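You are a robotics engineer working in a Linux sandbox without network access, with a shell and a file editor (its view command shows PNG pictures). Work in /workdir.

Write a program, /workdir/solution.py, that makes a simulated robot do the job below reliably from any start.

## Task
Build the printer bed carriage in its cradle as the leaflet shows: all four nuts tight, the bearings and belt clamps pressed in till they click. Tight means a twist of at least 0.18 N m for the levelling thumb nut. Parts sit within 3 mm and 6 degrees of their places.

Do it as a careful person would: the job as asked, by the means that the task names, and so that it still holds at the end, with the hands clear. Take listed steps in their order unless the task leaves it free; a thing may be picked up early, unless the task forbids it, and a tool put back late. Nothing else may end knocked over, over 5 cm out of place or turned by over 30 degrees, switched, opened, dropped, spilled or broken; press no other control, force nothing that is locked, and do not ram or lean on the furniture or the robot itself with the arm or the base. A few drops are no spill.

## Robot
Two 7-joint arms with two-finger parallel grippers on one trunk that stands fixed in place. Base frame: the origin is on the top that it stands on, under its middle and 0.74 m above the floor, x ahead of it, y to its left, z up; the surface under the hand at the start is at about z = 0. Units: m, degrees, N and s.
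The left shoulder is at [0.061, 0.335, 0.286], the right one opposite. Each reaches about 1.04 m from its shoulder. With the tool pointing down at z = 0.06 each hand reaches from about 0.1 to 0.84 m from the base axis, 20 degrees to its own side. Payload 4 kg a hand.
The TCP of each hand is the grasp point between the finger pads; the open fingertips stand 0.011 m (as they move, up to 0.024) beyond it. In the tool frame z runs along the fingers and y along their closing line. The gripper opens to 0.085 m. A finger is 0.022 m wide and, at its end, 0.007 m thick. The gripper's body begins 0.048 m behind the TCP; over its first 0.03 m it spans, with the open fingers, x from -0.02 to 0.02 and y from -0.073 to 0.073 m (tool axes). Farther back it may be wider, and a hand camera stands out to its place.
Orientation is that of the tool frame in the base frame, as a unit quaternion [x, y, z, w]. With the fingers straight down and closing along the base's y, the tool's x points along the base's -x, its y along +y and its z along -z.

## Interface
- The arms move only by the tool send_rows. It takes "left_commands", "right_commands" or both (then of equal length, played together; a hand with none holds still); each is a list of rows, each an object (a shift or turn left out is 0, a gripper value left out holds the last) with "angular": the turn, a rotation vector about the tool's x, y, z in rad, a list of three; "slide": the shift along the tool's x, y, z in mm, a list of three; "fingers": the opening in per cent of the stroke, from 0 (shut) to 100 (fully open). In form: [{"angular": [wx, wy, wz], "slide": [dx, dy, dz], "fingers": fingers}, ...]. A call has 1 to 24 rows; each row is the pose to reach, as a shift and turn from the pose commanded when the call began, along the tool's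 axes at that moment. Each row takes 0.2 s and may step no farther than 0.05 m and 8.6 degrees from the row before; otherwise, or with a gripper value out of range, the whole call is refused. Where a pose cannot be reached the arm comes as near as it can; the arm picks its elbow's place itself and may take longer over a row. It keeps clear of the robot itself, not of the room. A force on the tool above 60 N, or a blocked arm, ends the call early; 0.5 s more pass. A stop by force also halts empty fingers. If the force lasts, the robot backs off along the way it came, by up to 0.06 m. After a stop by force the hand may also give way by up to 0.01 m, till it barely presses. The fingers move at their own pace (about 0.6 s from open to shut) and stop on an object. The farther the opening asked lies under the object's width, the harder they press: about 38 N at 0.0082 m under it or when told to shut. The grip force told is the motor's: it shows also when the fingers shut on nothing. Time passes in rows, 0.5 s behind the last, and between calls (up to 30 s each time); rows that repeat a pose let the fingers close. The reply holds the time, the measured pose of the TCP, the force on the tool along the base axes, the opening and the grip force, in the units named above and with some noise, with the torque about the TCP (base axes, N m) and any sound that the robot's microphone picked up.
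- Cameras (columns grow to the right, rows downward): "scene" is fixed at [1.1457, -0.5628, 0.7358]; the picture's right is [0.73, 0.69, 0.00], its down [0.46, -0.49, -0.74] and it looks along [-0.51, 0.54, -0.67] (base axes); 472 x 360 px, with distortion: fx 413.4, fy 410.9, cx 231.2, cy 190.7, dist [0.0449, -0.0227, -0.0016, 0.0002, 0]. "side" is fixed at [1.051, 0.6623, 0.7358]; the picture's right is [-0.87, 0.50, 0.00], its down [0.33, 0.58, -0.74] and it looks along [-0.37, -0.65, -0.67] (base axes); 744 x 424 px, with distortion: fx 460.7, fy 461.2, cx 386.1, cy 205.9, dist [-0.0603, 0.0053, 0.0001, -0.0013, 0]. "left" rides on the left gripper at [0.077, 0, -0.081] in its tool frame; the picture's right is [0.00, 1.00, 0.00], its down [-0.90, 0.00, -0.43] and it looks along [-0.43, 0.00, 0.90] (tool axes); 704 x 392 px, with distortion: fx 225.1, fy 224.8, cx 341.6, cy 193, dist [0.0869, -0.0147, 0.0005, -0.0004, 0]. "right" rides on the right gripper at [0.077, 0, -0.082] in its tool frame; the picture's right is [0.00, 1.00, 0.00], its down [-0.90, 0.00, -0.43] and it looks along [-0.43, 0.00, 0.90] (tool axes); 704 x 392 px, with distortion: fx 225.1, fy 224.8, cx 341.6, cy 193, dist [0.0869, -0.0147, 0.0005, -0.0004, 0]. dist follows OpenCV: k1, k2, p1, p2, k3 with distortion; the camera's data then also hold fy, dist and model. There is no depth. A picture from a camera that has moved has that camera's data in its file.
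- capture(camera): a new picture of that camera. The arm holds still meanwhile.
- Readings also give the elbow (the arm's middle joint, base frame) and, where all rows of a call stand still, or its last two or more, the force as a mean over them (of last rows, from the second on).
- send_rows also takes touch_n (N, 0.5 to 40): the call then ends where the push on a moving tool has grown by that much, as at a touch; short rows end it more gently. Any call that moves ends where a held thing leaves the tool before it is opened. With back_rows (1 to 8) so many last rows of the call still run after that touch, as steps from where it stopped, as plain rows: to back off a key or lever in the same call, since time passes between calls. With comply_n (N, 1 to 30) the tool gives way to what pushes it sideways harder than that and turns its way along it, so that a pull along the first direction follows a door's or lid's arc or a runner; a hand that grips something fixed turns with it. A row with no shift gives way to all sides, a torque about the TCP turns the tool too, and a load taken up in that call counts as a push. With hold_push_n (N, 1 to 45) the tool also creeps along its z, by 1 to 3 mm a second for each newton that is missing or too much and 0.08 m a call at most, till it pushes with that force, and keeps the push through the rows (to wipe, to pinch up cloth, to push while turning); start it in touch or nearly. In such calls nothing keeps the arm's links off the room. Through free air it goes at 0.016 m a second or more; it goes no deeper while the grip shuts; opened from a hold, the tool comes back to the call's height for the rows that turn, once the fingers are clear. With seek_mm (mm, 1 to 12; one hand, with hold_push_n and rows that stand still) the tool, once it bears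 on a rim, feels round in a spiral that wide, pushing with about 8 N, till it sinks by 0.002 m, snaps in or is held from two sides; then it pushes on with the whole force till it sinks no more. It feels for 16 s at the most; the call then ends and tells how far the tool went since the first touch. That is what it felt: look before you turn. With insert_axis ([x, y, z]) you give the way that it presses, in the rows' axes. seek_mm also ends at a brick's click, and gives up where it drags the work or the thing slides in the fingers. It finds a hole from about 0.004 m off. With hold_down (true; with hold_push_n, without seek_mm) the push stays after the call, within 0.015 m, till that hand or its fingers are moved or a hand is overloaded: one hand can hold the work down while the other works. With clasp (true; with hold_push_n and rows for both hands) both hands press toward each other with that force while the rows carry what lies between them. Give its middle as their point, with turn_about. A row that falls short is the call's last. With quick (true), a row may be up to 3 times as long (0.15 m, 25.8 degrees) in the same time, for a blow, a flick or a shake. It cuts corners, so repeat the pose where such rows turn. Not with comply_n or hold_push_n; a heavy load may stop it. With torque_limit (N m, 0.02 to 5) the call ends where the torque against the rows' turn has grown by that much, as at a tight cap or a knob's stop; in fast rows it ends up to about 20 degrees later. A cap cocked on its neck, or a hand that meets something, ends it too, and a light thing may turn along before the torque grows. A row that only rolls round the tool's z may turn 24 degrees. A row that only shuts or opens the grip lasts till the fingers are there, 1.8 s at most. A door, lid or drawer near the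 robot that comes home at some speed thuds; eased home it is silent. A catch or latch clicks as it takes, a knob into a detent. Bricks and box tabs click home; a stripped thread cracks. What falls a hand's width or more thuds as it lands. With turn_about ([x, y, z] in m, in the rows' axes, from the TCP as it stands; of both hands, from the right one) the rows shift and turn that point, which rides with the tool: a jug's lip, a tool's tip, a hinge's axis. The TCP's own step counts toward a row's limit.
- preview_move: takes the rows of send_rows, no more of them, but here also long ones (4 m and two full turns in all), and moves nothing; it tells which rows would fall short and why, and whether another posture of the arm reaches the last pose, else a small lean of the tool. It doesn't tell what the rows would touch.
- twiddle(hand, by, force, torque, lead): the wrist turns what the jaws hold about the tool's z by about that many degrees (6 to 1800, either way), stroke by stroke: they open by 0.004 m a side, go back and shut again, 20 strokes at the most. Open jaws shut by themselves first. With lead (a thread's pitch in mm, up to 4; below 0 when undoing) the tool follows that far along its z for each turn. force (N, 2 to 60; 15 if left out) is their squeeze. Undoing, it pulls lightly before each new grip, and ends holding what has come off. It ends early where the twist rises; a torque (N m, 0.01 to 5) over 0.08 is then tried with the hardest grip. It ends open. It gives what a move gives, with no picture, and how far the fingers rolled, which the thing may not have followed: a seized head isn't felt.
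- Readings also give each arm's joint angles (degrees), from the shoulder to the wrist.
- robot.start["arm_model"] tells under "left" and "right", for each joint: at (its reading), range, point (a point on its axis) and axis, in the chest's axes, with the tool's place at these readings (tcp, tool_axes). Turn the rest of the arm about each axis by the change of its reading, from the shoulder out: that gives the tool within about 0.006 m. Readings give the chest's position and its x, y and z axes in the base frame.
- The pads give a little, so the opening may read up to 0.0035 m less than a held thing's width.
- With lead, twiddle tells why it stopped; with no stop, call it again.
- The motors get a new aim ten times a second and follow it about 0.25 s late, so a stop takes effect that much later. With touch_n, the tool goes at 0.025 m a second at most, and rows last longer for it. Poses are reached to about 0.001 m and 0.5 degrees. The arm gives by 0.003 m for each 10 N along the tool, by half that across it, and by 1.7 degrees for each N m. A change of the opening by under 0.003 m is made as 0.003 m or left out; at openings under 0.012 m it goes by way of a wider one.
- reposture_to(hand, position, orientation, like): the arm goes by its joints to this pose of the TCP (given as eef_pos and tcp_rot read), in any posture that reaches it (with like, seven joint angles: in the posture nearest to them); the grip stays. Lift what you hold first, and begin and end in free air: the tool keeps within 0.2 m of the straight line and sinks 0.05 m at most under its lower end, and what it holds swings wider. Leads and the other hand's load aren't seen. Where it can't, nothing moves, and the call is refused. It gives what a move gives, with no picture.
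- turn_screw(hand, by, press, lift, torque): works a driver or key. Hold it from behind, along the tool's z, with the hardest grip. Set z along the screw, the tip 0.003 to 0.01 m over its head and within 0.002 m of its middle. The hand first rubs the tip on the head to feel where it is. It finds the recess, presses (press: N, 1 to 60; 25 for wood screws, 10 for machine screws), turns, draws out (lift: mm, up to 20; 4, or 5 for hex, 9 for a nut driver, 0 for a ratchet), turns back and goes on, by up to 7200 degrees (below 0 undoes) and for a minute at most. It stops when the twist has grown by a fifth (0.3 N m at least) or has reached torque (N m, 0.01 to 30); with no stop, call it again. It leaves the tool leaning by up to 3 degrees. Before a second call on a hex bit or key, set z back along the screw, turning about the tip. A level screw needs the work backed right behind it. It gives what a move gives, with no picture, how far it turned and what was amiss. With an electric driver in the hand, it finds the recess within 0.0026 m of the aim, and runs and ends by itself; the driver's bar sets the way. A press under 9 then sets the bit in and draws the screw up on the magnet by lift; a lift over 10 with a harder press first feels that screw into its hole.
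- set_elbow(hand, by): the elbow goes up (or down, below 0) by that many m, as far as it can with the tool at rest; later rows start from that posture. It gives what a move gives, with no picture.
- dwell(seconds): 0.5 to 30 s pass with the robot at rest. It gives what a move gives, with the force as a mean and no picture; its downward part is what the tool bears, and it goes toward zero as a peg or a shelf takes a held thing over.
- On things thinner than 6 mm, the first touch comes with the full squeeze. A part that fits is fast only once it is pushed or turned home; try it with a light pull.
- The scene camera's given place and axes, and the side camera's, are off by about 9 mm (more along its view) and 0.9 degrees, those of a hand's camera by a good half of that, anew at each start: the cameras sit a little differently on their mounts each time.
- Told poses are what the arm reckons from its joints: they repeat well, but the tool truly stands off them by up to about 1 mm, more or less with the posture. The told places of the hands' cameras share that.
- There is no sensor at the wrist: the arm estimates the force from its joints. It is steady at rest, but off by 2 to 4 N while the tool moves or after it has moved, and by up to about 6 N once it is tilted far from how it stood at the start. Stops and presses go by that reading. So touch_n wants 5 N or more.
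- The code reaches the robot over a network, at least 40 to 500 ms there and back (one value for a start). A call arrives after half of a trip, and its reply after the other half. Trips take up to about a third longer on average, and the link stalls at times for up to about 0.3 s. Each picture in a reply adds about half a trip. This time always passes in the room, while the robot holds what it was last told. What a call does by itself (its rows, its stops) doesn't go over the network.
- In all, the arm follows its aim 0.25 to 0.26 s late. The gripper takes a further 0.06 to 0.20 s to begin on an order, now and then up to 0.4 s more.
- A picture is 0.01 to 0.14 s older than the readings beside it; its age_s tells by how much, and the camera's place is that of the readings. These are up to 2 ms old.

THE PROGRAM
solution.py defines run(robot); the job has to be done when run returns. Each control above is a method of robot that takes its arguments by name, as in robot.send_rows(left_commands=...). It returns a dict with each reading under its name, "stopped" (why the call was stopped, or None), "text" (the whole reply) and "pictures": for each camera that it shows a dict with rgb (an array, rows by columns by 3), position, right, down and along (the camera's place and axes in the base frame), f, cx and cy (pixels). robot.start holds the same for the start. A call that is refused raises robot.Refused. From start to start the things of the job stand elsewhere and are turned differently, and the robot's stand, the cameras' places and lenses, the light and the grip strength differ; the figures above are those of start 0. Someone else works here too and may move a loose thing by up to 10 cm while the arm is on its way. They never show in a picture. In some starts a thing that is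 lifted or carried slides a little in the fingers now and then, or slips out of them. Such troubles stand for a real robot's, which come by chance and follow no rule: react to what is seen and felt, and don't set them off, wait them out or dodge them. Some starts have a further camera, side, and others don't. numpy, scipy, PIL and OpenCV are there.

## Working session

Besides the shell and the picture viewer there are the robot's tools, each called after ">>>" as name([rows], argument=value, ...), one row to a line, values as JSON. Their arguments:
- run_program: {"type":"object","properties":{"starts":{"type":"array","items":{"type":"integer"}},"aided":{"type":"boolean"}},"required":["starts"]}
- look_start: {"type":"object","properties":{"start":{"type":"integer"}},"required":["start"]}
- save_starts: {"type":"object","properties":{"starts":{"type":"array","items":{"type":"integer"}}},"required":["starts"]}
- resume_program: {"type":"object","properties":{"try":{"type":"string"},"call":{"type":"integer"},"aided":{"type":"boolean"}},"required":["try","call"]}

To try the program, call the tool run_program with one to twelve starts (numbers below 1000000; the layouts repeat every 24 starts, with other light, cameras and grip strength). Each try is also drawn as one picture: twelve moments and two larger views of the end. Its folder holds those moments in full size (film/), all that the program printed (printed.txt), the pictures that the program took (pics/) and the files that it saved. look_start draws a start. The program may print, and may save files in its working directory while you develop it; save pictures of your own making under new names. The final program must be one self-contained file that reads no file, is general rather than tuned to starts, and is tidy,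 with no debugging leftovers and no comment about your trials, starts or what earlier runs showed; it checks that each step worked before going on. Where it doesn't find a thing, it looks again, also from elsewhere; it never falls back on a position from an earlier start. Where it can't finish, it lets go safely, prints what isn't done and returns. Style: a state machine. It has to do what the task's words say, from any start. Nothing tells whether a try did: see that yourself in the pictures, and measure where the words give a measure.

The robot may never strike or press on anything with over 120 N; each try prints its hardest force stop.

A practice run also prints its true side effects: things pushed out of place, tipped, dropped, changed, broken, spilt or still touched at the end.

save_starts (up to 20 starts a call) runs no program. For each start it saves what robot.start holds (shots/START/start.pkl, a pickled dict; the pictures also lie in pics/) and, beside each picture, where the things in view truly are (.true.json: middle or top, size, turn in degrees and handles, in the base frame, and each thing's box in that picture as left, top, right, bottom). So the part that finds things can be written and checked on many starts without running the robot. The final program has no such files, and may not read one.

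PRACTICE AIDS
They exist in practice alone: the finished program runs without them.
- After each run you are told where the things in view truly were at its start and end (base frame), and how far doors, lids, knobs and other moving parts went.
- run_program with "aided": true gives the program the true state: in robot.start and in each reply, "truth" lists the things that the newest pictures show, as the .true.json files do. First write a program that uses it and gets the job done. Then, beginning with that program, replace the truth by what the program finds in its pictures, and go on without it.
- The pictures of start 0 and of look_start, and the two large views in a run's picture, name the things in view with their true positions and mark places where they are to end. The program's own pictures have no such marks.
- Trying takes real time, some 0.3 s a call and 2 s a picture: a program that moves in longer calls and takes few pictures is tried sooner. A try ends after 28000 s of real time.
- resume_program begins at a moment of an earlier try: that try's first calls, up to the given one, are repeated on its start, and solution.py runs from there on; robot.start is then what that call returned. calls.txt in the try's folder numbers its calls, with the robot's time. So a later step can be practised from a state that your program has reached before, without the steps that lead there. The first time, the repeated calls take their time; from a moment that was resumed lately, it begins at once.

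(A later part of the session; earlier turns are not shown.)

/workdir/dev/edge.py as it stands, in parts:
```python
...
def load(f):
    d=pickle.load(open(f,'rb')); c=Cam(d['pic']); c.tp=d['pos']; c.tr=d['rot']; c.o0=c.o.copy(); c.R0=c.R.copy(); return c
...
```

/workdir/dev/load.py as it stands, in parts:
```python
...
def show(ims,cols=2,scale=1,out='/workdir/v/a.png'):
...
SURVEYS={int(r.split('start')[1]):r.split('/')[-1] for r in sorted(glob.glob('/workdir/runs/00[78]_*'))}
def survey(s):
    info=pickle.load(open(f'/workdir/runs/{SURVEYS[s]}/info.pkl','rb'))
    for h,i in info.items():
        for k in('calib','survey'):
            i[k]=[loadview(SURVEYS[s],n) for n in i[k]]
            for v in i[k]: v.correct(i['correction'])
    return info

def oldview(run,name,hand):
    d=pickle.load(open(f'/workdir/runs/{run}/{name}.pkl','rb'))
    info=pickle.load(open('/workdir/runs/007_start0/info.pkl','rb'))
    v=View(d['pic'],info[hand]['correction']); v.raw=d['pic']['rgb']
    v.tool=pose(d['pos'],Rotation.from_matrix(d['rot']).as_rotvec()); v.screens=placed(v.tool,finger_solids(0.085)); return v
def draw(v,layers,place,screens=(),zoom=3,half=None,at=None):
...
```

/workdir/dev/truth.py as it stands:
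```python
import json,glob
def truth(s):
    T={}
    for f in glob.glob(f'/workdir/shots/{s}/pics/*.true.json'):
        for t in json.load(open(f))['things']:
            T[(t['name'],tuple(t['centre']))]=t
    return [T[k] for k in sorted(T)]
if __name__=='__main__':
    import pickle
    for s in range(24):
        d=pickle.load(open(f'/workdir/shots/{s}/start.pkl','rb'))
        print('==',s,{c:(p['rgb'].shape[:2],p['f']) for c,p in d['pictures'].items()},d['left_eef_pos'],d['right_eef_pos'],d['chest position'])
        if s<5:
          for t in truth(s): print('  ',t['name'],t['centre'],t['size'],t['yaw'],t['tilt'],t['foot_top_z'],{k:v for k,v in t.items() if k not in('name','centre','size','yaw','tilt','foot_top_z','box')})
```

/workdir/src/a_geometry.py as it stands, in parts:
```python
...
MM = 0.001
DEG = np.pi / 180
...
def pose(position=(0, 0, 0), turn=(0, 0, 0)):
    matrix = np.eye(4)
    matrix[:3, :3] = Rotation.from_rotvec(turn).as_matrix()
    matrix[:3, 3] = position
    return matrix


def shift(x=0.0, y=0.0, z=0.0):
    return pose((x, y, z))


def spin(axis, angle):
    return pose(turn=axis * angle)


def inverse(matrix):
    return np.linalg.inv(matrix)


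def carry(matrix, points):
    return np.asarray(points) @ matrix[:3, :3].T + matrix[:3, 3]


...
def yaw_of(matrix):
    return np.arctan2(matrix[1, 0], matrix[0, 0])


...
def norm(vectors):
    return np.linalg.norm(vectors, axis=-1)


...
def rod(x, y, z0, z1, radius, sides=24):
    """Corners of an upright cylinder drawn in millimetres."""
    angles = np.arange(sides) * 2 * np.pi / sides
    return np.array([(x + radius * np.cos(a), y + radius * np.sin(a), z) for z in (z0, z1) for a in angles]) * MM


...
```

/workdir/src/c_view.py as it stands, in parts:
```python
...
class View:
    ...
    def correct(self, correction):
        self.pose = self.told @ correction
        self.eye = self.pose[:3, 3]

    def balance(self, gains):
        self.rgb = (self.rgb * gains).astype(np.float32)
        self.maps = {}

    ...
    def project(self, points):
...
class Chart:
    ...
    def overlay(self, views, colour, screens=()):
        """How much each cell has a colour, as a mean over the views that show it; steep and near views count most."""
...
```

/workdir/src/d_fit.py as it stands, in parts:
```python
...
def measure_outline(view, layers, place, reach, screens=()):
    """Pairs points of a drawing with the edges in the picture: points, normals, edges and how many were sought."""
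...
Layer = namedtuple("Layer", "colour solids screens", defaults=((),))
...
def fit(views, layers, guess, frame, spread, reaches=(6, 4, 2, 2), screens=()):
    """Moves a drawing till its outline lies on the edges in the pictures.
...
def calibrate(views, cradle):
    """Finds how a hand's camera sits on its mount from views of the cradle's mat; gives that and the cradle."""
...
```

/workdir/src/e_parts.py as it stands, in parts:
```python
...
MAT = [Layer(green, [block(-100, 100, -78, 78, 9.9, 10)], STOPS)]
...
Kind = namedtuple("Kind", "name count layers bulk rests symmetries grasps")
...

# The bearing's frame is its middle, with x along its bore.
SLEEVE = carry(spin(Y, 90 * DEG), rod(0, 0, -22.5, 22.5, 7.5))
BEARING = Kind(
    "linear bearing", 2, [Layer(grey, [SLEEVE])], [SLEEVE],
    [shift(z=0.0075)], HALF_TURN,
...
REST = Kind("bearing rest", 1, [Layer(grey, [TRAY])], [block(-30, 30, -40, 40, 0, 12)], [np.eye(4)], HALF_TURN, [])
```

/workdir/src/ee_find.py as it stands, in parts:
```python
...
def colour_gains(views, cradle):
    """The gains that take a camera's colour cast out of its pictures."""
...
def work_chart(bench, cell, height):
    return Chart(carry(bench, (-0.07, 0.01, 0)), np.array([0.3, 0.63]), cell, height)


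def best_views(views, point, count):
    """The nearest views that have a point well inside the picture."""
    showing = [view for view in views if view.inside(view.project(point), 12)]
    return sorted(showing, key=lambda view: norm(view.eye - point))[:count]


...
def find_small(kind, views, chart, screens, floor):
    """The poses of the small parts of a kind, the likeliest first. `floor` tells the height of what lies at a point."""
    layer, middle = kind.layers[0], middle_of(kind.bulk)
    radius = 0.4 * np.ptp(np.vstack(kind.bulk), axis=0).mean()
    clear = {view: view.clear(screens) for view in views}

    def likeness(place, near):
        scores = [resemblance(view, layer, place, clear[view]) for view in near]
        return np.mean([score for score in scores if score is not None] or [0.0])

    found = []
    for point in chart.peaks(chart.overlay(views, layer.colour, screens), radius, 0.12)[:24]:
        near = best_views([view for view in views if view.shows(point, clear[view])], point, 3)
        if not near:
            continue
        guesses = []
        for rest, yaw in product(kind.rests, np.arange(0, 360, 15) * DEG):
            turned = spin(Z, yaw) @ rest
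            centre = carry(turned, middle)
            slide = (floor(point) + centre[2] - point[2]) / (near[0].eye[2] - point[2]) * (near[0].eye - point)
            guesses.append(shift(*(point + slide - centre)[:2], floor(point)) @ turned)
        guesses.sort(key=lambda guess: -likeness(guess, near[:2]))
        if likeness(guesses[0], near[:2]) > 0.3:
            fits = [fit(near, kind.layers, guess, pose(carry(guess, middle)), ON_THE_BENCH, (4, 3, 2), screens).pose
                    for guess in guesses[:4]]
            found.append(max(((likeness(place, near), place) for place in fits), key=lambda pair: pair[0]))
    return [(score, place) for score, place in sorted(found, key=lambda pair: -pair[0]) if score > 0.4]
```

View /workdir/v/a.png

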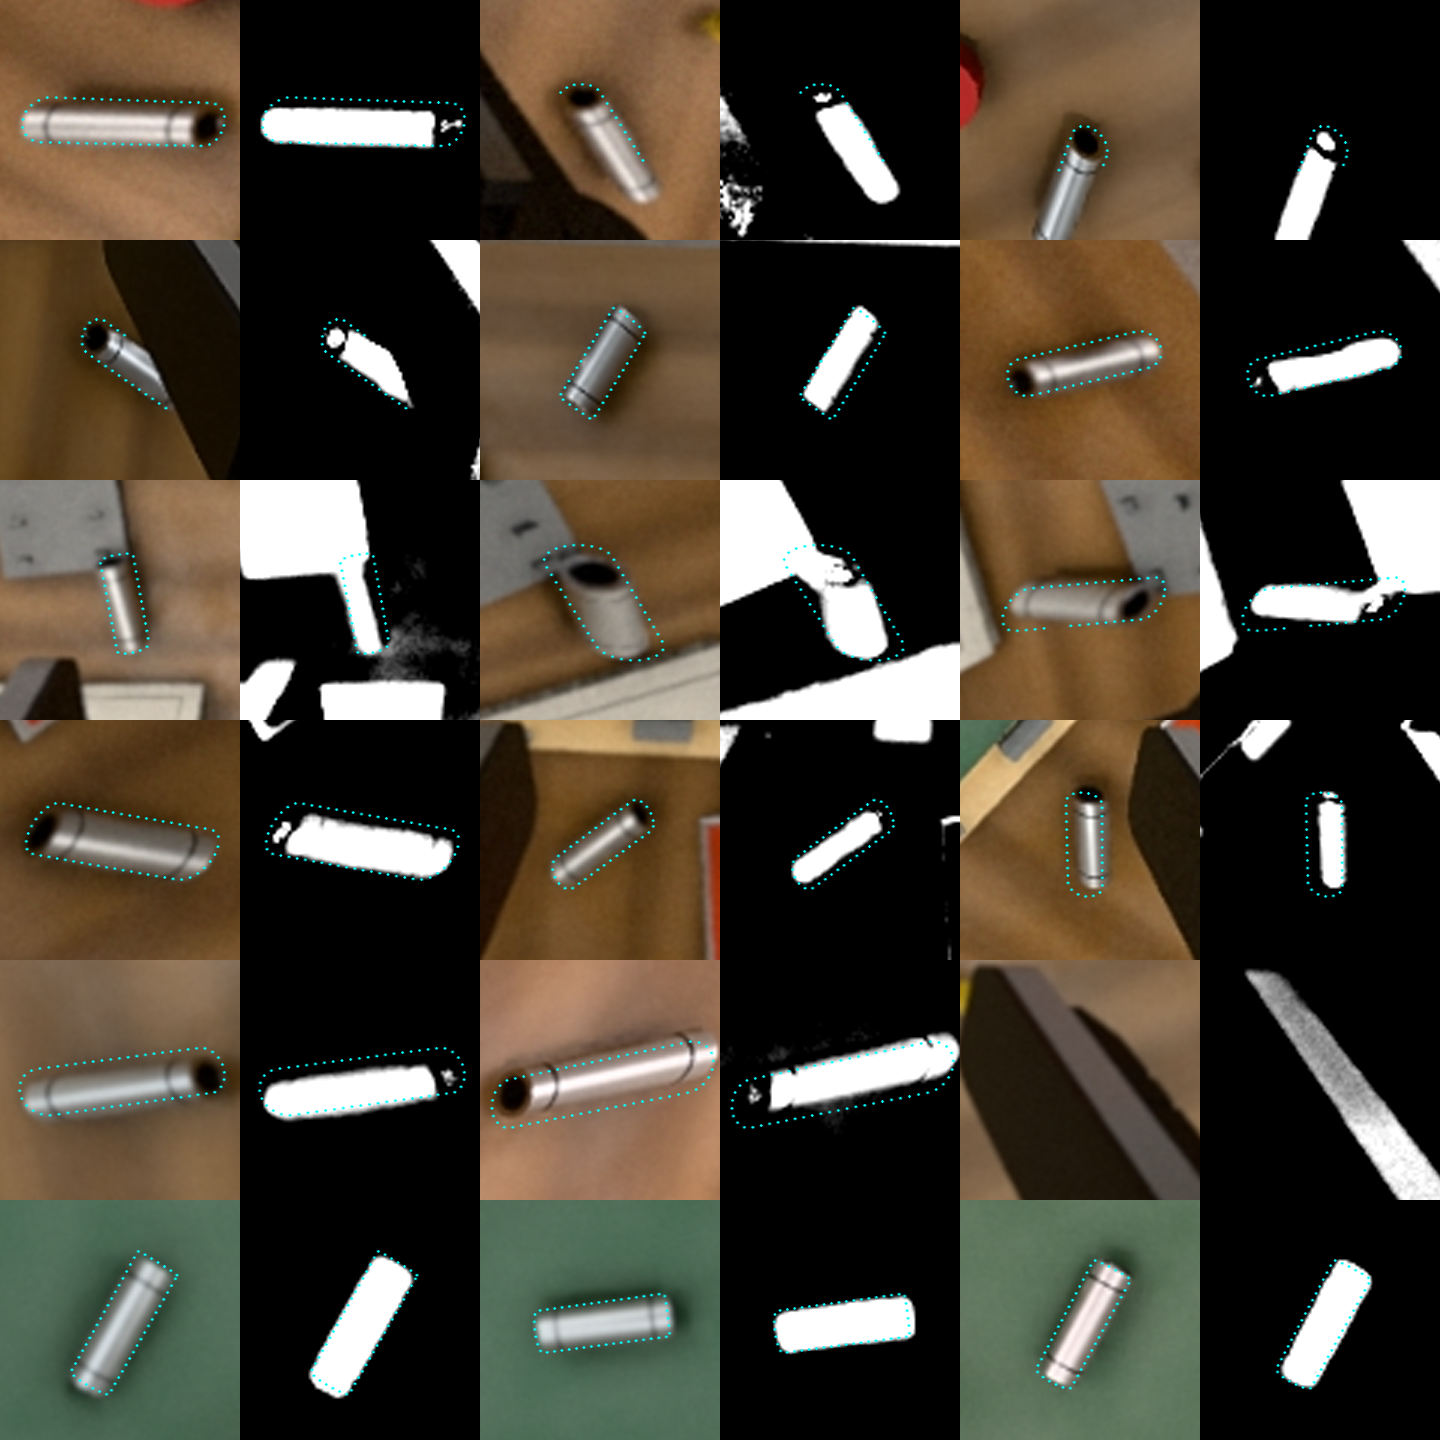

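```bash
cd /workdir && python3 - <<'E'
p='/workdir/src/e_parts.py'; s=open(p).read()
s=s.replace('''BEARING = Kind(
    "linear bearing", 2, [Layer(grey, [SLEEVE])], [SLEEVE],''','''SHINE = np.vstack([SLEEVE[SLEEVE[:, 2] > 4.5 * MM], carry(spin(Y, 90 * DEG), rod(-1.7, 0, -14, 14, 5.8))])
BEARING = Kind(
    "linear bearing", 2, [Layer(grey, [SHINE])], [SLEEVE],''')
s=s.replace("# The bearing's frame is its middle, with x along its bore.","# The bearing's frame is its middle, with x along its bore. Only its top looks grey: the rest mirrors the bench.")
open(p,'w').write(s)
E
cd dev && python3 - <<'E'
from load import *
ims=[]
for s in (10,0,6):
    info=survey(s); views=[]
    for h,i in info.items():
        g=colour_gains(i['calib'],i['cradle'])
        for v in i['calib']+i['survey']: v.balance(g)
        views+=i['survey']+i['calib'][1:4:2]
    for t in truth(s):
        if t['name'] in('bearing rest',):
            P=shift(*t['centre'][:2])@spin(Z,t['yaw']*DEG)
            for v in best_views(views,P[:3,3],3):
                ims.append(draw(v,REST.layers,P,zoom=2,half=70))
            print(fit(best_views(views,P[:3,3],3),REST.layers,P,P,ON_THE_BENCH)[1:])
    C=i['cradle']; bench=C@spin(Z,-90*DEG); ch=work_chart(bench,0.003,0.004)
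    ims.append(cv2.resize(ch.overlay(views,grey),(420,200)))
show(ims,4,1)
E
```

```text
(0.28, 63)
(0.6197916666666666, 119)
(0.615, 123)
```

View /workdir/v/a.png

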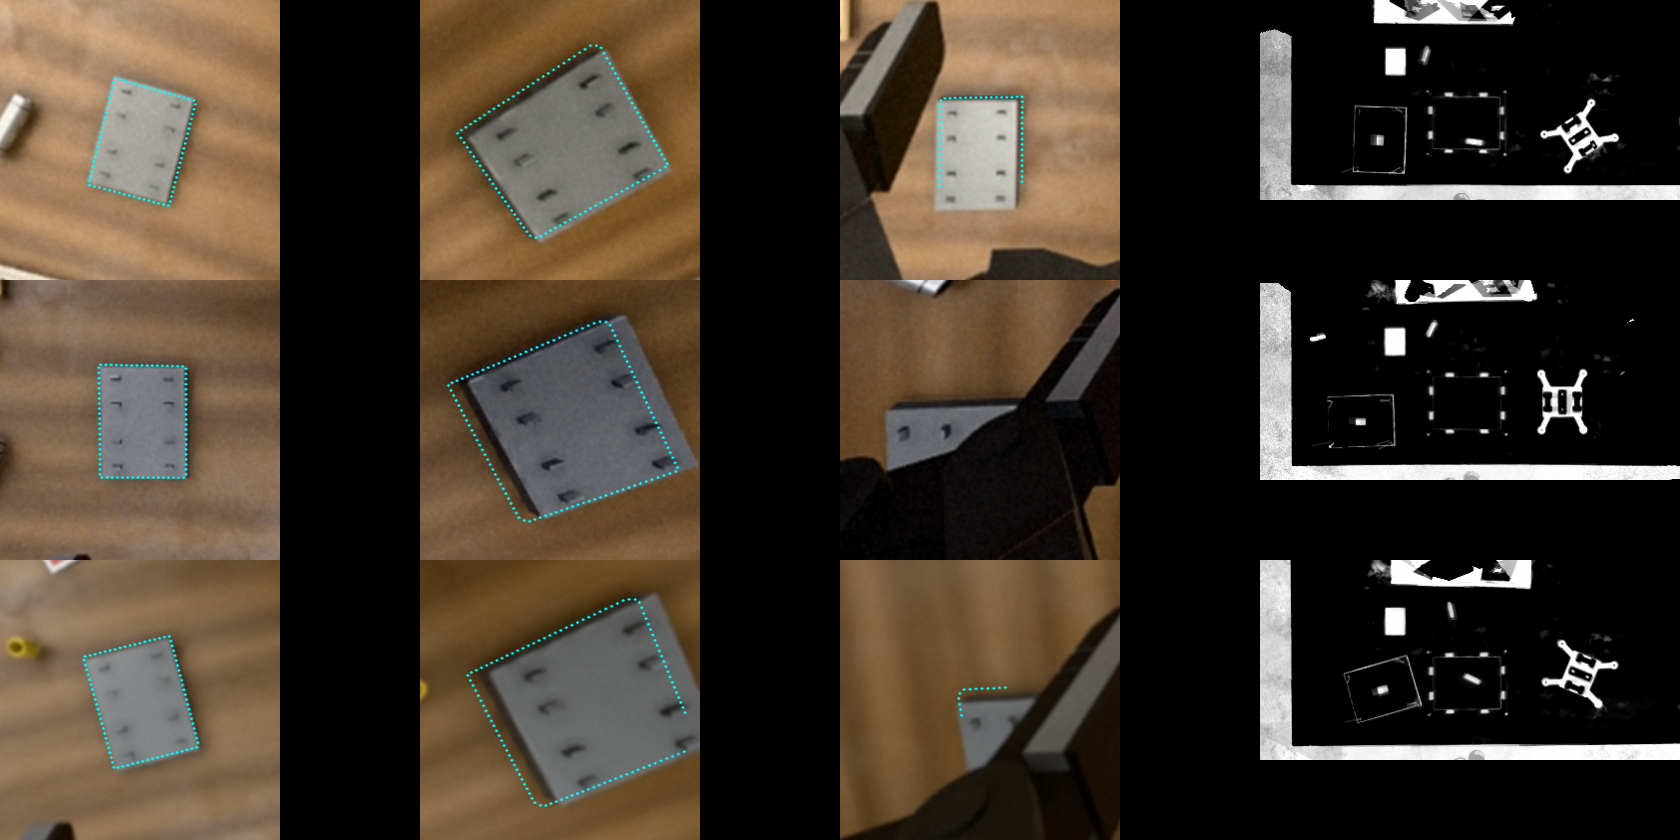

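```bash
cd /workdir/dev && python3 - <<'E'
from load import *
for s in (0,6,10,5,9,22):
    for h,i in survey(s).items():
        R=[]
        for v in i['calib']+i['survey']:
            pts,n,e,_=measure_outline(v,MAT,i['cradle'],10)
            if not len(pts): continue
            px=v.project(carry(i['cradle'],pts)); rad=px-v.centre; r=norm(rad); c=(rad*n).sum(1)/r
            k=np.abs(c)>0.7
            R.append(np.column_stack([r,((e-px)*n).sum(1)/c])[k])
        R=np.vstack(R)
        print(s,h,v.focal,v.distortion,[round(float(np.median(R[(R[:,0]>a)&(R[:,0]<a+40),1])),1) if ((R[:,0]>a)&(R[:,0]<a+40)).sum()>3 else None for a in range(40,400,40)])
E
```

```text
0 left [225.1 224.8] [ 0.087 -0.015  0.001 -0.     0.   ] [0.0, -0.1, -0.1, 0.2, 0.5, None, 0.5, None, None]
0 right [225.1 224.8] [ 0.087 -0.015  0.001 -0.     0.   ] [-0.4, -0.3, -0.5, -0.5, None, None, -2.7, -1.5, -1.9]
6 left [225.1 224.8] [ 0.087 -0.015  0.001 -0.     0.   ] [-0.1, -0.0, -0.1, -0.2, None, 5.0, 2.2, 0.5, 0.7]
6 right [225.1 224.8] [ 0.087 -0.015  0.001 -0.     0.   ] [-0.4, -0.4, -0.4, -0.3, None, None, -6.9, -3.2, None]
10 left [225.1 224.8] [ 0.087 -0.015  0.001 -0.     0.   ] [-0.2, -0.2, -0.2, -0.2, None, None, 0.6, 0.9, 0.9]
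10 right [225.1 224.8] [ 0.087 -0.015  0.001 -0.     0.   ] [-0.2, -0.2, -0.2, -0.4, None, None, 1.3, None, None]
5 left [225.1 224.8] [ 0.087 -0.015  0.001 -0.     0.   ] [0.1, 0.1, 0.1, 0.1, None, None, 0.5, -0.4, None]
5 right [225.1 224.8] [ 0.087 -0.015  0.001 -0.     0.   ] [0.0, -0.0, 0.0, -0.0, None, None, -0.0, -1.2, -1.7]
9 left [225.1 224.8] [ 0.087 -0.015  0.001 -0.     0.   ] [-0.4, -0.3, -0.3, -0.4, None, None, 0.3, -0.0, None]
9 right [225.1 224.8] [ 0.087 -0.015  0.001 -0.     0.   ] [-0.1, -0.1, -0.1, -0.2, None, None, 0.2, 0.3, None]
22 left [225.1 224.8] [ 0.087 -0.015  0.001 -0.     0.   ] [-0.1, -0.1, -0.1, -0.2, -0.3, None, 5.3, -1.7, -1.9]
22 right [225.1 224.8] [ 0.087 -0.015  0.001 -0.     0.   ] [-0.2, -0.2, -0.2, -0.3, None, None, -0.5, None, None]
```

```bash
cd /workdir/dev && cat ../runs/008_start6/calls.txt | tr '\n' ';' | sed 's/ s / /g'; echo; python3 - <<'E'
from load import *
import json
for s in (6,22,0):
    for h,i in survey(s).items():
        o=[]
        for v in i['calib']+i['survey']:
            f=fit([v],MAT,i['cradle'],i['cradle'],np.array([5,5,.01,.01,.01,2]),(10,6,3,2))
            d=inverse(i['cradle'])@f.pose
            o.append('%d:(%.1f %.1f %.2f° s%.2f n%d)'%(v.number,*d[:2,3]*1e3,yaw_of(d)/DEG,f.support,f.count))
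        print(s,h,*o)
print([json.load(open(f))['age_s'] for f in sorted(glob.glob('/workdir/runs/008_start6/pics/*.json'))])
E
```

```text
1 1.4 send_rows;2 9.7 reposture_to;3 18.0 reposture_to;4 23.1 send_rows;5 26.4 send_rows;6 26.6 capture;7 29.1 send_rows;8 29.4 capture;9 33.6 send_rows;10 35.2 reposture_to;11 35.4 capture;12 39.7 send_rows;13 41.3 reposture_to;14 41.5 capture;15 44.0 send_rows;16 44.2 capture;17 49.8 send_rows;18 50.7 send_rows;19 52.7 reposture_to;20 52.9 capture;21 56.3 send_rows;22 56.5 capture;23 60.7 send_rows;24 62.8 reposture_to;25 68.1 send_rows;26 71.7 send_rows;27 74.2 reposture_to;28 74.4 capture;29 76.8 send_rows;30 77.0 capture;31 81.3 send_rows;32 83.2 reposture_to;33 83.3 capture;34 87.6 send_rows;35 89.2 reposture_to;36 89.4 capture;37 91.8 send_rows;38 92.0 capture;39 97.5 send_rows;40 97.7 capture;41 101.1 send_rows;42 101.3 capture;
6 left 1:(-0.1 -0.0 -0.02° s0.99 n173) 2:(0.0 -0.0 -0.00° s0.97 n147) 3:(0.1 -0.0 -0.01° s0.98 n195) 4:(-0.0 0.0 0.01° s0.96 n154) 5:(0.0 0.0 0.01° s0.98 n173) 6:(-2.3 -3.7 -0.07° s0.74 n74) 7:(-0.3 -4.8 0.09° s0.80 n81)
6 right 8:(-0.2 -0.3 0.00° s0.98 n184) 9:(0.0 0.1 -0.00° s0.98 n167) 10:(-0.0 0.2 0.03° s0.98 n224) 11:(0.2 0.1 0.02° s0.98 n166) 12:(-0.0 0.1 0.02° s0.99 n193) 13:(-2.8 2.8 -0.24° s0.67 n72) 14:(-0.4 5.0 -0.49° s0.69 n52)
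22 left 1:(-0.1 0.1 -0.01° s0.99 n171) 2:(0.1 -0.0 -0.00° s0.98 n156) 3:(0.0 0.0 0.00° s0.99 n197) 4:(0.0 -0.0 -0.02° s0.99 n162) 5:(0.1 -0.0 0.00° s0.99 n176) 6:(-6.1 -7.6 0.03° s0.76 n77) 7:(4.0 -7.9 0.14° s0.75 n43)
22 right 8:(0.0 -0.1 -0.01° s0.99 n181) 9:(-0.2 0.1 -0.01° s0.97 n159) 10:(-0.1 0.1 0.02° s1.00 n208) 11:(0.1 -0.1 -0.02° s0.99 n163) 12:(0.0 0.1 0.02° s0.99 n189) 13:(-0.5 -0.3 -0.10° s0.96 n101) 14:(-0.8 -0.4 -0.03° s0.98 n46)
0 left 1:(0.2 0.0 -0.02° s0.99 n194) 2:(-0.1 0.1 0.00° s0.99 n161) 3:(-0.1 0.1 0.01° s1.00 n218) 4:(-0.1 -0.1 -0.01° s0.99 n159) 5:(0.1 -0.1 0.04° s1.00 n179) 6:(-0.3 2.4 0.04° s1.00 n104) 7:(-0.6 3.0 -0.06° s0.96 n27)
0 right 8:(-0.2 -0.2 -0.04° s0.93 n168) 9:(-0.4 -0.1 0.05° s0.98 n156) 10:(0.1 0.1 0.02° s0.99 n213) 11:(-0.3 -0.2 0.00° s0.99 n159) 12:(0.3 0.3 0.00° s0.98 n188) 13:(-2.8 3.1 -0.16° s0.98 n102) 14:(-1.1 3.3 0.01° s0.98 n62)
[0.039, 0.027, 0.085, 0.077, 0.033, 0.036, 0.023, 0.033, 0.039, 0.029, 0.046, 0.018, 0.038, 0.037, 0.044, 0.037, 0.036, 0.028]
```

```bash
cd /workdir/dev && cat > t_lens.py <<'E'
from load import *
def cal(views,cradle,free):
    f0,c0,d0=views[0].focal.copy(),views[0].centre.copy(),views[0].distortion.copy()
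    def apply(v_):
        v=np.zeros(16); v[free]=v_
        for w in views:
            w.correct(pose(v[:3]*MM,v[3:6]*DEG)); w.focal=f0*(1+v[10]/100)*(1,1+v[15]/100); w.centre=c0+v[11:13]; w.distortion=d0+(v[13]/100,v[14]/100,0,0,0)
        return cradle@pose((*v[6:8]*MM,0),Z*v[8]*DEG),v
    def misses(v_):
        P,v=apply(v_)
        return np.concatenate([((w.project(carry(P,p))-e)*n).sum(1)+v[9] for w,(p,n,e,_) in zip(views,pairs)]+[0.03*v])
    x=np.zeros(len(free))
    for reach in (16,10,5,3,2):
        pairs=[measure_outline(w,MAT,apply(x)[0],reach) for w in views]
        x=least_squares(misses,x,loss='soft_l1',f_scale=0.3).x
    m=misses(x); v=apply(x)[1]
    for w in views: w.focal,w.centre,w.distortion=f0,c0,d0
    return v,np.mean(np.abs(m)),(np.abs(m)<0.8).sum()/sum(p[3] for p in pairs)
for s in (6,22,0,5):
    for h,i in survey(s).items():
        for free in (list(range(10)),list(range(11)),list(range(13)),list(range(16))):
            v,m,sup=cal(i['calib']+i['survey'],i['cradle'],free); print(s,h,np.round(v,2).tolist(),'%.3f %.3f'%(m,sup))
E
python3 t_lens.py
```

```text
6 left [-1.47, -0.86, -3.55, 0.45, 0.46, 0.45, 0.17, 0.11, -0.76, 0.0, 0.0, 0.0, 0.0, 0.0, 0.0, 0.0] 0.106 0.988
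6 left [-1.36, -0.93, -3.24, 0.44, 0.43, 0.46, 0.17, 0.11, -0.77, 0.02, -0.18, 0.0, 0.0, 0.0, 0.0, 0.0] 0.105 0.990
6 left [-1.32, -1.14, -3.08, 0.47, 0.43, 0.44, 0.17, 0.11, -0.76, 0.03, -0.25, -0.03, -0.39, 0.0, 0.0, 0.0] 0.104 0.990
6 left [-1.48, -1.08, -3.11, 0.51, 0.5, 0.44, 0.17, 0.1, -0.75, -0.0, -0.2, 0.15, -0.47, 0.01, 0.06, 0.01] 0.099 0.990
6 right [-1.49, -3.2, 12.52, 0.07, -0.07, -0.05, 0.07, 0.08, -0.64, -0.14, 0.0, 0.0, 0.0, 0.0, 0.0, 0.0] 0.204 0.996
6 right [-1.64, -3.26, 12.89, 0.06, -0.03, -0.05, 0.07, 0.08, -0.63, -0.11, -0.25, 0.0, 0.0, 0.0, 0.0, 0.0] 0.203 1.002
6 right [-1.77, -3.6, 13.12, 0.15, -0.03, -0.02, 0.08, 0.07, -0.65, -0.08, -0.34, -0.11, -0.81, 0.0, 0.0, 0.0] 0.194 1.001
6 right [-1.75, -3.56, 13.04, 0.16, -0.05, -0.03, 0.08, 0.06, -0.65, -0.06, -0.38, -0.18, -0.81, 0.25, -0.09, -0.02] 0.194 0.998
22 left [-1.92, 4.86, 1.01, -0.31, -0.04, -0.01, 0.02, 0.01, -1.54, 0.05, 0.0, 0.0, 0.0, 0.0, 0.0, 0.0] 0.128 1.009
22 left [-1.84, 4.8, 1.25, -0.32, -0.06, -0.0, 0.02, 0.01, -1.55, 0.06, -0.15, 0.0, 0.0, 0.0, 0.0, 0.0] 0.128 1.008
22 left [-2.06, 4.39, 1.74, -0.2, -0.09, -0.05, 0.04, 0.0, -1.5, 0.07, -0.3, -0.5, -1.06, 0.0, 0.0, 0.0] 0.099 1.008
22 left [-2.08, 4.3, 1.81, -0.17, -0.08, -0.06, 0.04, 0.0, -1.49, 0.06, -0.36, -0.46, -1.25, 0.04, 0.01, 0.08] 0.096 1.010
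22 right [-5.56, -0.97, 6.4, -0.24, 0.09, 0.19, -0.01, 0.0, 0.07, -0.1, 0.0, 0.0, 0.0, 0.0, 0.0, 0.0] 0.124 0.998
22 right [-5.66, -1.04, 6.71, -0.25, 0.12, 0.19, -0.01, 0.0, 0.08, -0.07, -0.19, 0.0, 0.0, 0.0, 0.0, 0.0] 0.121 0.998
22 right [-5.91, -1.19, 6.84, -0.22, 0.1, 0.19, 0.01, 0.01, 0.09, -0.05, -0.25, -0.39, -0.34, 0.0, 0.0, 0.0] 0.111 0.999
22 right [-5.74, -1.15, 6.79, -0.21, 0.0, 0.19, 0.02, 0.0, 0.06, -0.08, -0.2, -0.66, -0.3, -0.1, 0.18, 0.0] 0.104 1.000
0 left [-2.55, 1.38, 5.0, -0.58, 0.26, -0.55, -0.02, 0.07, 0.4, 0.0, 0.0, 0.0, 0.0, 0.0, 0.0, 0.0] 0.194 1.011
0 left [-2.6, 1.4, 4.86, -0.57, 0.28, -0.56, -0.02, 0.07, 0.4, -0.01, 0.09, 0.0, 0.0, 0.0, 0.0, 0.0] 0.193 1.013
0 left [-3.16, 1.47, 4.81, -0.56, 0.22, -0.58, -0.01, 0.07, 0.45, -0.04, 0.13, -0.96, -0.01, 0.0, 0.0, 0.0] 0.164 1.010
0 left [-3.33, 1.7, 4.64, -0.56, 0.33, -0.56, -0.01, 0.06, 0.46, -0.04, 0.23, -0.65, 0.25, 0.05, 0.09, -0.13] 0.157 1.011
0 right [1.56, -2.11, 0.71, 0.22, 0.27, -0.16, 0.02, 0.05, -0.58, -0.07, 0.0, 0.0, 0.0, 0.0, 0.0, 0.0] 0.232 1.002
0 right [1.32, -2.27, 1.65, 0.19, 0.34, -0.17, 0.05, 0.05, -0.54, -0.02, -0.56, 0.0, 0.0, 0.0, 0.0, 0.0] 0.222 1.005
0 right [1.63, -2.93, 2.32, 0.34, 0.39, -0.09, 0.04, 0.03, -0.64, -0.01, -0.8, 0.63, -1.45, 0.0, 0.0, 0.0] 0.187 1.007
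0 right [1.63, -3.01, 2.29, 0.37, 0.38, -0.07, 0.06, 0.04, -0.65, -0.03, -0.81, 0.6, -1.65, -0.06, 0.05, 0.14] 0.184 1.007
5 left [-0.61, -0.53, -14.99, 0.06, 0.15, -0.28, 0.03, -0.04, -0.23, 0.11, 0.0, 0.0, 0.0, 0.0, 0.0, 0.0] 0.098 1.011
5 left [-0.58, -0.55, -14.85, 0.06, 0.14, -0.28, 0.03, -0.04, -0.23, 0.12, -0.08, 0.0, 0.0, 0.0, 0.0, 0.0] 0.098 1.010
5 left [-0.44, -0.63, -14.8, 0.07, 0.14, -0.28, 0.03, -0.04, -0.23, 0.13, -0.1, 0.16, -0.15, 0.0, 0.0, 0.0] 0.097 1.010
5 left [-0.52, -0.53, -14.9, 0.08, 0.19, -0.27, 0.03, -0.04, -0.23, 0.13, -0.06, 0.32, -0.09, 0.14, -0.02, -0.06] 0.095 1.011
5 right [-3.71, 5.46, -0.45, -0.3, -0.37, 0.1, 0.02, 0.02, -0.06, 0.01, 0.0, 0.0, 0.0, 0.0, 0.0, 0.0] 0.145 1.009
5 right [-3.6, 5.55, -0.76, -0.28, -0.39, 0.11, 0.02, 0.02, -0.07, -0.02, 0.19, 0.0, 0.0, 0.0, 0.0, 0.0] 0.144 1.008
5 right [-3.94, 5.28, -0.48, -0.23, -0.4, 0.12, 0.02, 0.02, -0.07, 0.01, 0.08, -0.42, -0.56, 0.0, 0.0, 0.0] 0.135 1.008
5 right [-3.91, 5.34, -0.76, -0.25, -0.41, 0.12, 0.02, 0.01, -0.08, 0.05, 0.05, -0.44, -0.4, 0.53, -0.26, -0.05] 0.126 1.004
```

```bash
cd /workdir/dev && cat >> load.py <<'E'
def survey2(s):
    """survey views with the joint calibration and colour gains"""
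    import os
    info=survey(s); f=f'/workdir/runs/{SURVEYS[s]}/info2.pkl'
    if not os.path.exists(f): pickle.dump({h:calibrate(i['calib']+i['survey'],i['cradle']) for h,i in info.items()},open(f,'wb'))
    for h,(c,C) in pickle.load(open(f,'rb')).items():
        i=info[h]; i['correction'],i['cradle']=c,C
        for v in i['calib']+i['survey']: v.correct(c)
        i['gains']=colour_gains(i['calib'],C)
        for v in i['calib']+i['survey']: v.balance(i['gains'])
    return info
E
sed -i "s#runs/007_start0/info.pkl','rb'))#runs/007_start0/info2.pkl','rb'))#; s#View(d\['pic'\],info\[hand\]\['correction'\])#View(d['pic'],info[hand][0],np.array([1.08,1,.94]))#" load.py
python3 - <<'E'
s=open('t_find.py').read()
s=s.replace("info=survey(s)","info=survey2(s)").replace("""        g=colour_gains(i['calib'],i['cradle'])
        for v in i['calib']+i['survey']: v.balance(g)
""","")
open('t_find.py','w').write(s)
p='/workdir/src/ee_find.py'; s=open(p).read()
s=s.replace("near[:2]) > 0.3:","near[:2]) > 0.25:").replace("if score > 0.4]","if score > 0.3]")
open(p,'w').write(s)
E
python3 t_find.py
```

```text
0 leaf (-5, -1, 1) d bed 2/0° plate 2/0°  rest None | spring 1(0.88) 2(0.87) 3(0.86) 3(0.78) | mb nut 2(0.93) 2(0.92) 2(0.91) 2(0.90) | earing 1/0°(0.91) 6/-2°(0.78) 11/4°(0.62) 444/-72°(0.51) 468/-3°(0.49) 439/8°(0.45) 283/-33°(0.44) 205/-63°(0.43) 147/-64°(0.43) 449/-73°(0.42) 471/22°(0.42) 335/-64°(0.40) 302/-62°(0.40) 325/27°(0.40) 274/26°(0.40) 182/28°(0.39) 426/-42°(0.38) 252/24°(0.37) 538/54°(0.36) 506/-7°(0.33) 379/15°(0.32) 463/10°(0.32) |  clamp 2/4°(0.86) 3/-161°(0.78) 4/163°(0.76) 7s
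7 leaf (-3, -4, 0) d bed 2/0° plate 1/0°  rest 1/0° | spring 1(0.87) 1(0.85) 1(0.84) 2(0.82) | mb nut 0(0.84) 0(0.83) 1(0.81) 0(0.80) | earing 667/25°(0.72) 9/1°(0.65) 12/-3°(0.58) 441/-68°(0.55) 292/-55°(0.47) 322/-47°(0.46) 187/60°(0.45) 286/-1°(0.44) 454/-3°(0.41) 614/-9°(0.39) 410/-26°(0.39) 99/-20°(0.39) 172/-23°(0.39) 367/-18°(0.39) 100/-22°(0.38) 414/-22°(0.37) 316/-54°(0.35) 178/-26°(0.34) 42/69°(0.31) 367/-9°(0.30) |  clamp 1/102°(0.84) 1/-165°(0.80) 395/32°(0.36) 290/-132°(0.34) 6s
1 leaf (-6, -1, -1) d bed 2/0° plate 1/-1°  rest 7/-1° | spring 2(0.87) 2(0.82) 0(0.81) 2(0.64) | mb nut 2(0.84) 2(0.84) 2(0.84) 4(0.81) | earing 1/1°(0.82) 10/-2°(0.57) 273/-68°(0.48) 16/7°(0.47) 264/13°(0.45) 399/-48°(0.45) 397/-27°(0.43) 239/-79°(0.43) 117/-52°(0.42) 425/-84°(0.42) 292/-28°(0.42) 314/-62°(0.40) 346/-29°(0.40) 172/-52°(0.38) 42/35°(0.38) 130/-53°(0.38) 165/37°(0.38) 187/37°(0.36) 97/28°(0.35) 196/-68°(0.35) 362/-83°(0.35) 33/-51°(0.33) 330/-37°(0.31) |  clamp 1/1°(0.91) 2/-3°(0.90) 401/-65°(0.30) 7s
10 leaf (-4, 2, 1) d bed 1/-1° plate 2/0°  rest 3/-1° | spring 2(0.87) 2(0.83) 1(0.81) 0(0.80) | mb nut 2(0.80) 2(0.80) 2(0.77) 2(0.76) | earing 1/-4°(0.82) 2/0°(0.80) 14/6°(0.49) 364/65°(0.49) 288/59°(0.48) 289/24°(0.47) 338/-34°(0.46) 334/33°(0.44) 215/8°(0.44) 136/6°(0.42) 158/-80°(0.39) 139/-77°(0.38) 129/-82°(0.38) 309/28°(0.37) 303/38°(0.37) 378/67°(0.36) 36/10°(0.35) 83/7°(0.35) 256/14°(0.32) 82/4°(0.32) |  clamp 1/-2°(0.88) 1/2°(0.85) 6/85°T(0.74) 381/-11°(0.37) 7s
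12 leaf (-3, 4, 0) d bed 0/0° plate 0/0°  rest None | spring 1(0.88) 1(0.87) 0(0.84) 1(0.83) | mb nut 1(0.84) 1(0.84) 1(0.83) 1(0.81) | earing 1/-1°(0.87) 7/0°(0.68) 318/19°(0.55) 12/1°(0.54) 429/8°(0.47) 299/-64°(0.45) 442/-45°(0.43) 42/-12°(0.42) 299/-41°(0.40) 349/-31°(0.40) 78/-7°(0.40) 459/16°(0.40) 121/79°(0.40) 84/81°(0.39) 335/0°(0.38) 152/81°(0.37) 135/-10°(0.37) 388/-31°(0.37) 123/81°(0.37) 344/56°(0.35) 473/-56°(0.35) 150/-6°(0.35) 391/6°(0.33) |  clamp 1/1°(0.91) 3/5°T(0.80) 1/87°T(0.75) 522/-151°(0.35) 517/-148°(0.33) 372/9°(0.30) 8s
15 leaf (-7, 0, 0) d bed 1/1° plate 2/1°  rest None | spring 1(0.89) 1(0.87) 0(0.85) 1(0.85) | mb nut 1(0.90) 2(0.89) 1(0.86) 2(0.85) | earing 10/0°(0.60) 234/54°(0.52) 291/55°(0.51) 133/-7°(0.48) 182/68°(0.48) 225/-74°(0.47) 121/24°(0.45) 175/-54°(0.44) 315/5°(0.44) 213/57°(0.43) 257/47°(0.43) 113/22°(0.42) 286/33°(0.41) 93/-67°(0.39) 114/-66°(0.39) 202/42°(0.39) 246/56°(0.38) 68/25°(0.37) 129/-64°(0.37) 113/-67°(0.37) 82/23°(0.36) 124/-51°(0.34) 257/10°(0.33) 186/59°(0.33) |  clamp 2/174°T(0.90) 1/0°(0.89) 3/-173°(0.84) 7s
19 leaf (-6, 2, 0) d bed 2/0° plate 0/0°  rest None | spring 1(0.87) 1(0.85) 1(0.85) 2(0.82) | mb nut 2(0.87) 3(0.86) 1(0.85) 2(0.85) | earing 5/3°(0.68) 8/1°(0.62) 18/1°(0.55) 312/88°(0.53) 313/89°(0.48) 204/-60°(0.48) 259/30°(0.48) 232/74°(0.46) 293/19°(0.43) 297/3°(0.43) 91/28°(0.43) 281/-36°(0.42) 243/-82°(0.41) 315/87°(0.40) 67/-84°(0.39) 185/-82°(0.37) 131/-2°(0.37) 62/1°(0.37) 320/-75°(0.36) 153/-62°(0.36) 217/-61°(0.33) 236/-32°(0.33) 394/-61°(0.32) 353/43°(0.31) |  clamp 1/1°(0.86) 3/113°(0.82) 372/67°(0.33) 7s
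21 leaf (-4, -3, 0) d bed 1/0° plate 1/0°  rest None | spring 2(0.88) 1(0.88) 1(0.85) 2(0.81) | mb nut 0(0.84) 0(0.83) 0(0.81) 0(0.80) | earing 11/-1°(0.62) 10/-2°(0.60) 200/-18°(0.56) 159/39°(0.54) 313/-11°(0.49) 306/43°(0.47) 341/33°(0.45) 176/20°(0.44) 217/89°(0.44) 169/12°(0.43) 191/19°(0.43) 287/-3°(0.42) 190/16°(0.40) 213/-10°(0.39) 141/-70°(0.38) 145/82°(0.38) 149/-68°(0.35) 98/-74°(0.35) 243/36°(0.34) 279/-16°(0.34) 80/24°(0.33) 273/33°(0.32) 224/-79°(0.31) |  clamp 1/2°(0.89) 5/101°T(0.87) 646/113°(0.36) 641/15°T(0.34) 808/-37°(0.33) 633/-104°(0.32) 821/-37°T(0.31) 637/-160°T(0.30) 7s
22 leaf (-5, 1, 0) d bed 2/0° plate 1/0°  rest None | spring 1(0.90) 1(0.87) 1(0.85) 1(0.81) | mb nut 2(0.86) 1(0.86) 2(0.84) 2(0.82) | earing 8/3°(0.58) 17/-8°(0.49) 154/25°(0.47) 422/21°(0.46) 551/74°(0.45) 467/81°(0.45) 123/46°(0.44) 580/73°(0.41) 225/46°(0.41) 458/66°(0.39) 581/47°(0.39) 70/-43°(0.39) 117/-44°(0.39) 185/45°(0.38) 263/45°(0.38) 494/36°(0.38) 531/83°(0.38) 288/-45°(0.37) 511/75°(0.37) 273/-44°(0.37) 90/87°(0.33) 499/68°(0.33) 621/-74°(0.32) |  clamp 2/-2°(0.89) 2/-101°(0.66) 379/-40°(0.33) 7s
5 leaf (-4, 2, 0) d bed 2/0° plate 1/0°  rest 6/0° | spring 2(0.91) 1(0.81) 2(0.81) 1(0.77) | mb nut 1(0.88) 2(0.88) 0(0.87) 1(0.85) | earing 5/1°(0.69) 9/0°(0.63) 8/-1°(0.58) 12/-9°(0.55) 255/-68°(0.49) 264/46°(0.48) 292/69°(0.46) 341/-76°(0.45) 386/-81°(0.45) 91/84°(0.43) 344/61°(0.42) 289/-79°(0.42) 106/83°(0.41) 125/-6°(0.41) 124/-8°(0.41) 240/-49°(0.40) 91/-7°(0.39) 83/84°(0.39) 380/87°(0.38) 93/-7°(0.38) 424/-70°(0.38) 100/82°(0.38) 137/75°(0.33) 421/40°(0.31) |  clamp 2/179°(0.83) 2/175°(0.83) 464/-4°T(0.33) 309/-102°T(0.32) 312/-156°(0.31) 8s
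6 leaf (-8, 3, 0) d bed 2/-1° plate 1/0°  rest 7/1° | spring 2(0.91) 1(0.88) 2(0.87) 2(0.78) | mb nut 1(0.85) 0(0.82) 2(0.82) 2(0.80) | earing 1/-1°(0.86) 5/0°(0.68) 11/-1°(0.61) 293/-9°(0.51) 319/5°(0.45) 277/62°(0.45) 304/78°(0.45) 95/26°(0.44) 79/28°(0.41) 227/8°(0.40) 343/-23°(0.40) 368/-76°(0.39) 387/-5°(0.39) 120/-62°(0.39) 97/26°(0.38) 424/24°(0.38) 127/-65°(0.38) 316/26°(0.37) 97/-61°(0.37) 112/26°(0.36) 90/-63°(0.36) 349/-41°(0.30) |  clamp 1/3°(0.90) 1/-3°(0.88) 594/-159°(0.35) 7s
9 leaf (-5, 2, 0) d bed 2/1° plate 1/0°  rest None | spring 1(0.89) 1(0.86) 1(0.86) 2(0.86) | mb nut 1(0.92) 2(0.87) 2(0.85) 2(0.84) | earing 1/-2°(0.78) 10/-1°(0.60) 8/-2°(0.59) 317/-3°(0.58) 320/-16°(0.49) 303/2°(0.46) 257/49°(0.46) 203/-55°(0.46) 302/70°(0.46) 369/-30°(0.46) 278/-25°(0.45) 192/68°(0.44) 161/-37°(0.44) 229/-39°(0.43) 230/-43°(0.41) 236/-56°(0.41) 289/-15°(0.40) 186/32°(0.39) 127/32°(0.39) 259/55°(0.39) 143/-58°(0.38) 187/55°(0.37) 322/-31°(0.36) |  clamp 1/10°(0.85) 3/156°(0.78) 438/137°(0.31) 7s
```

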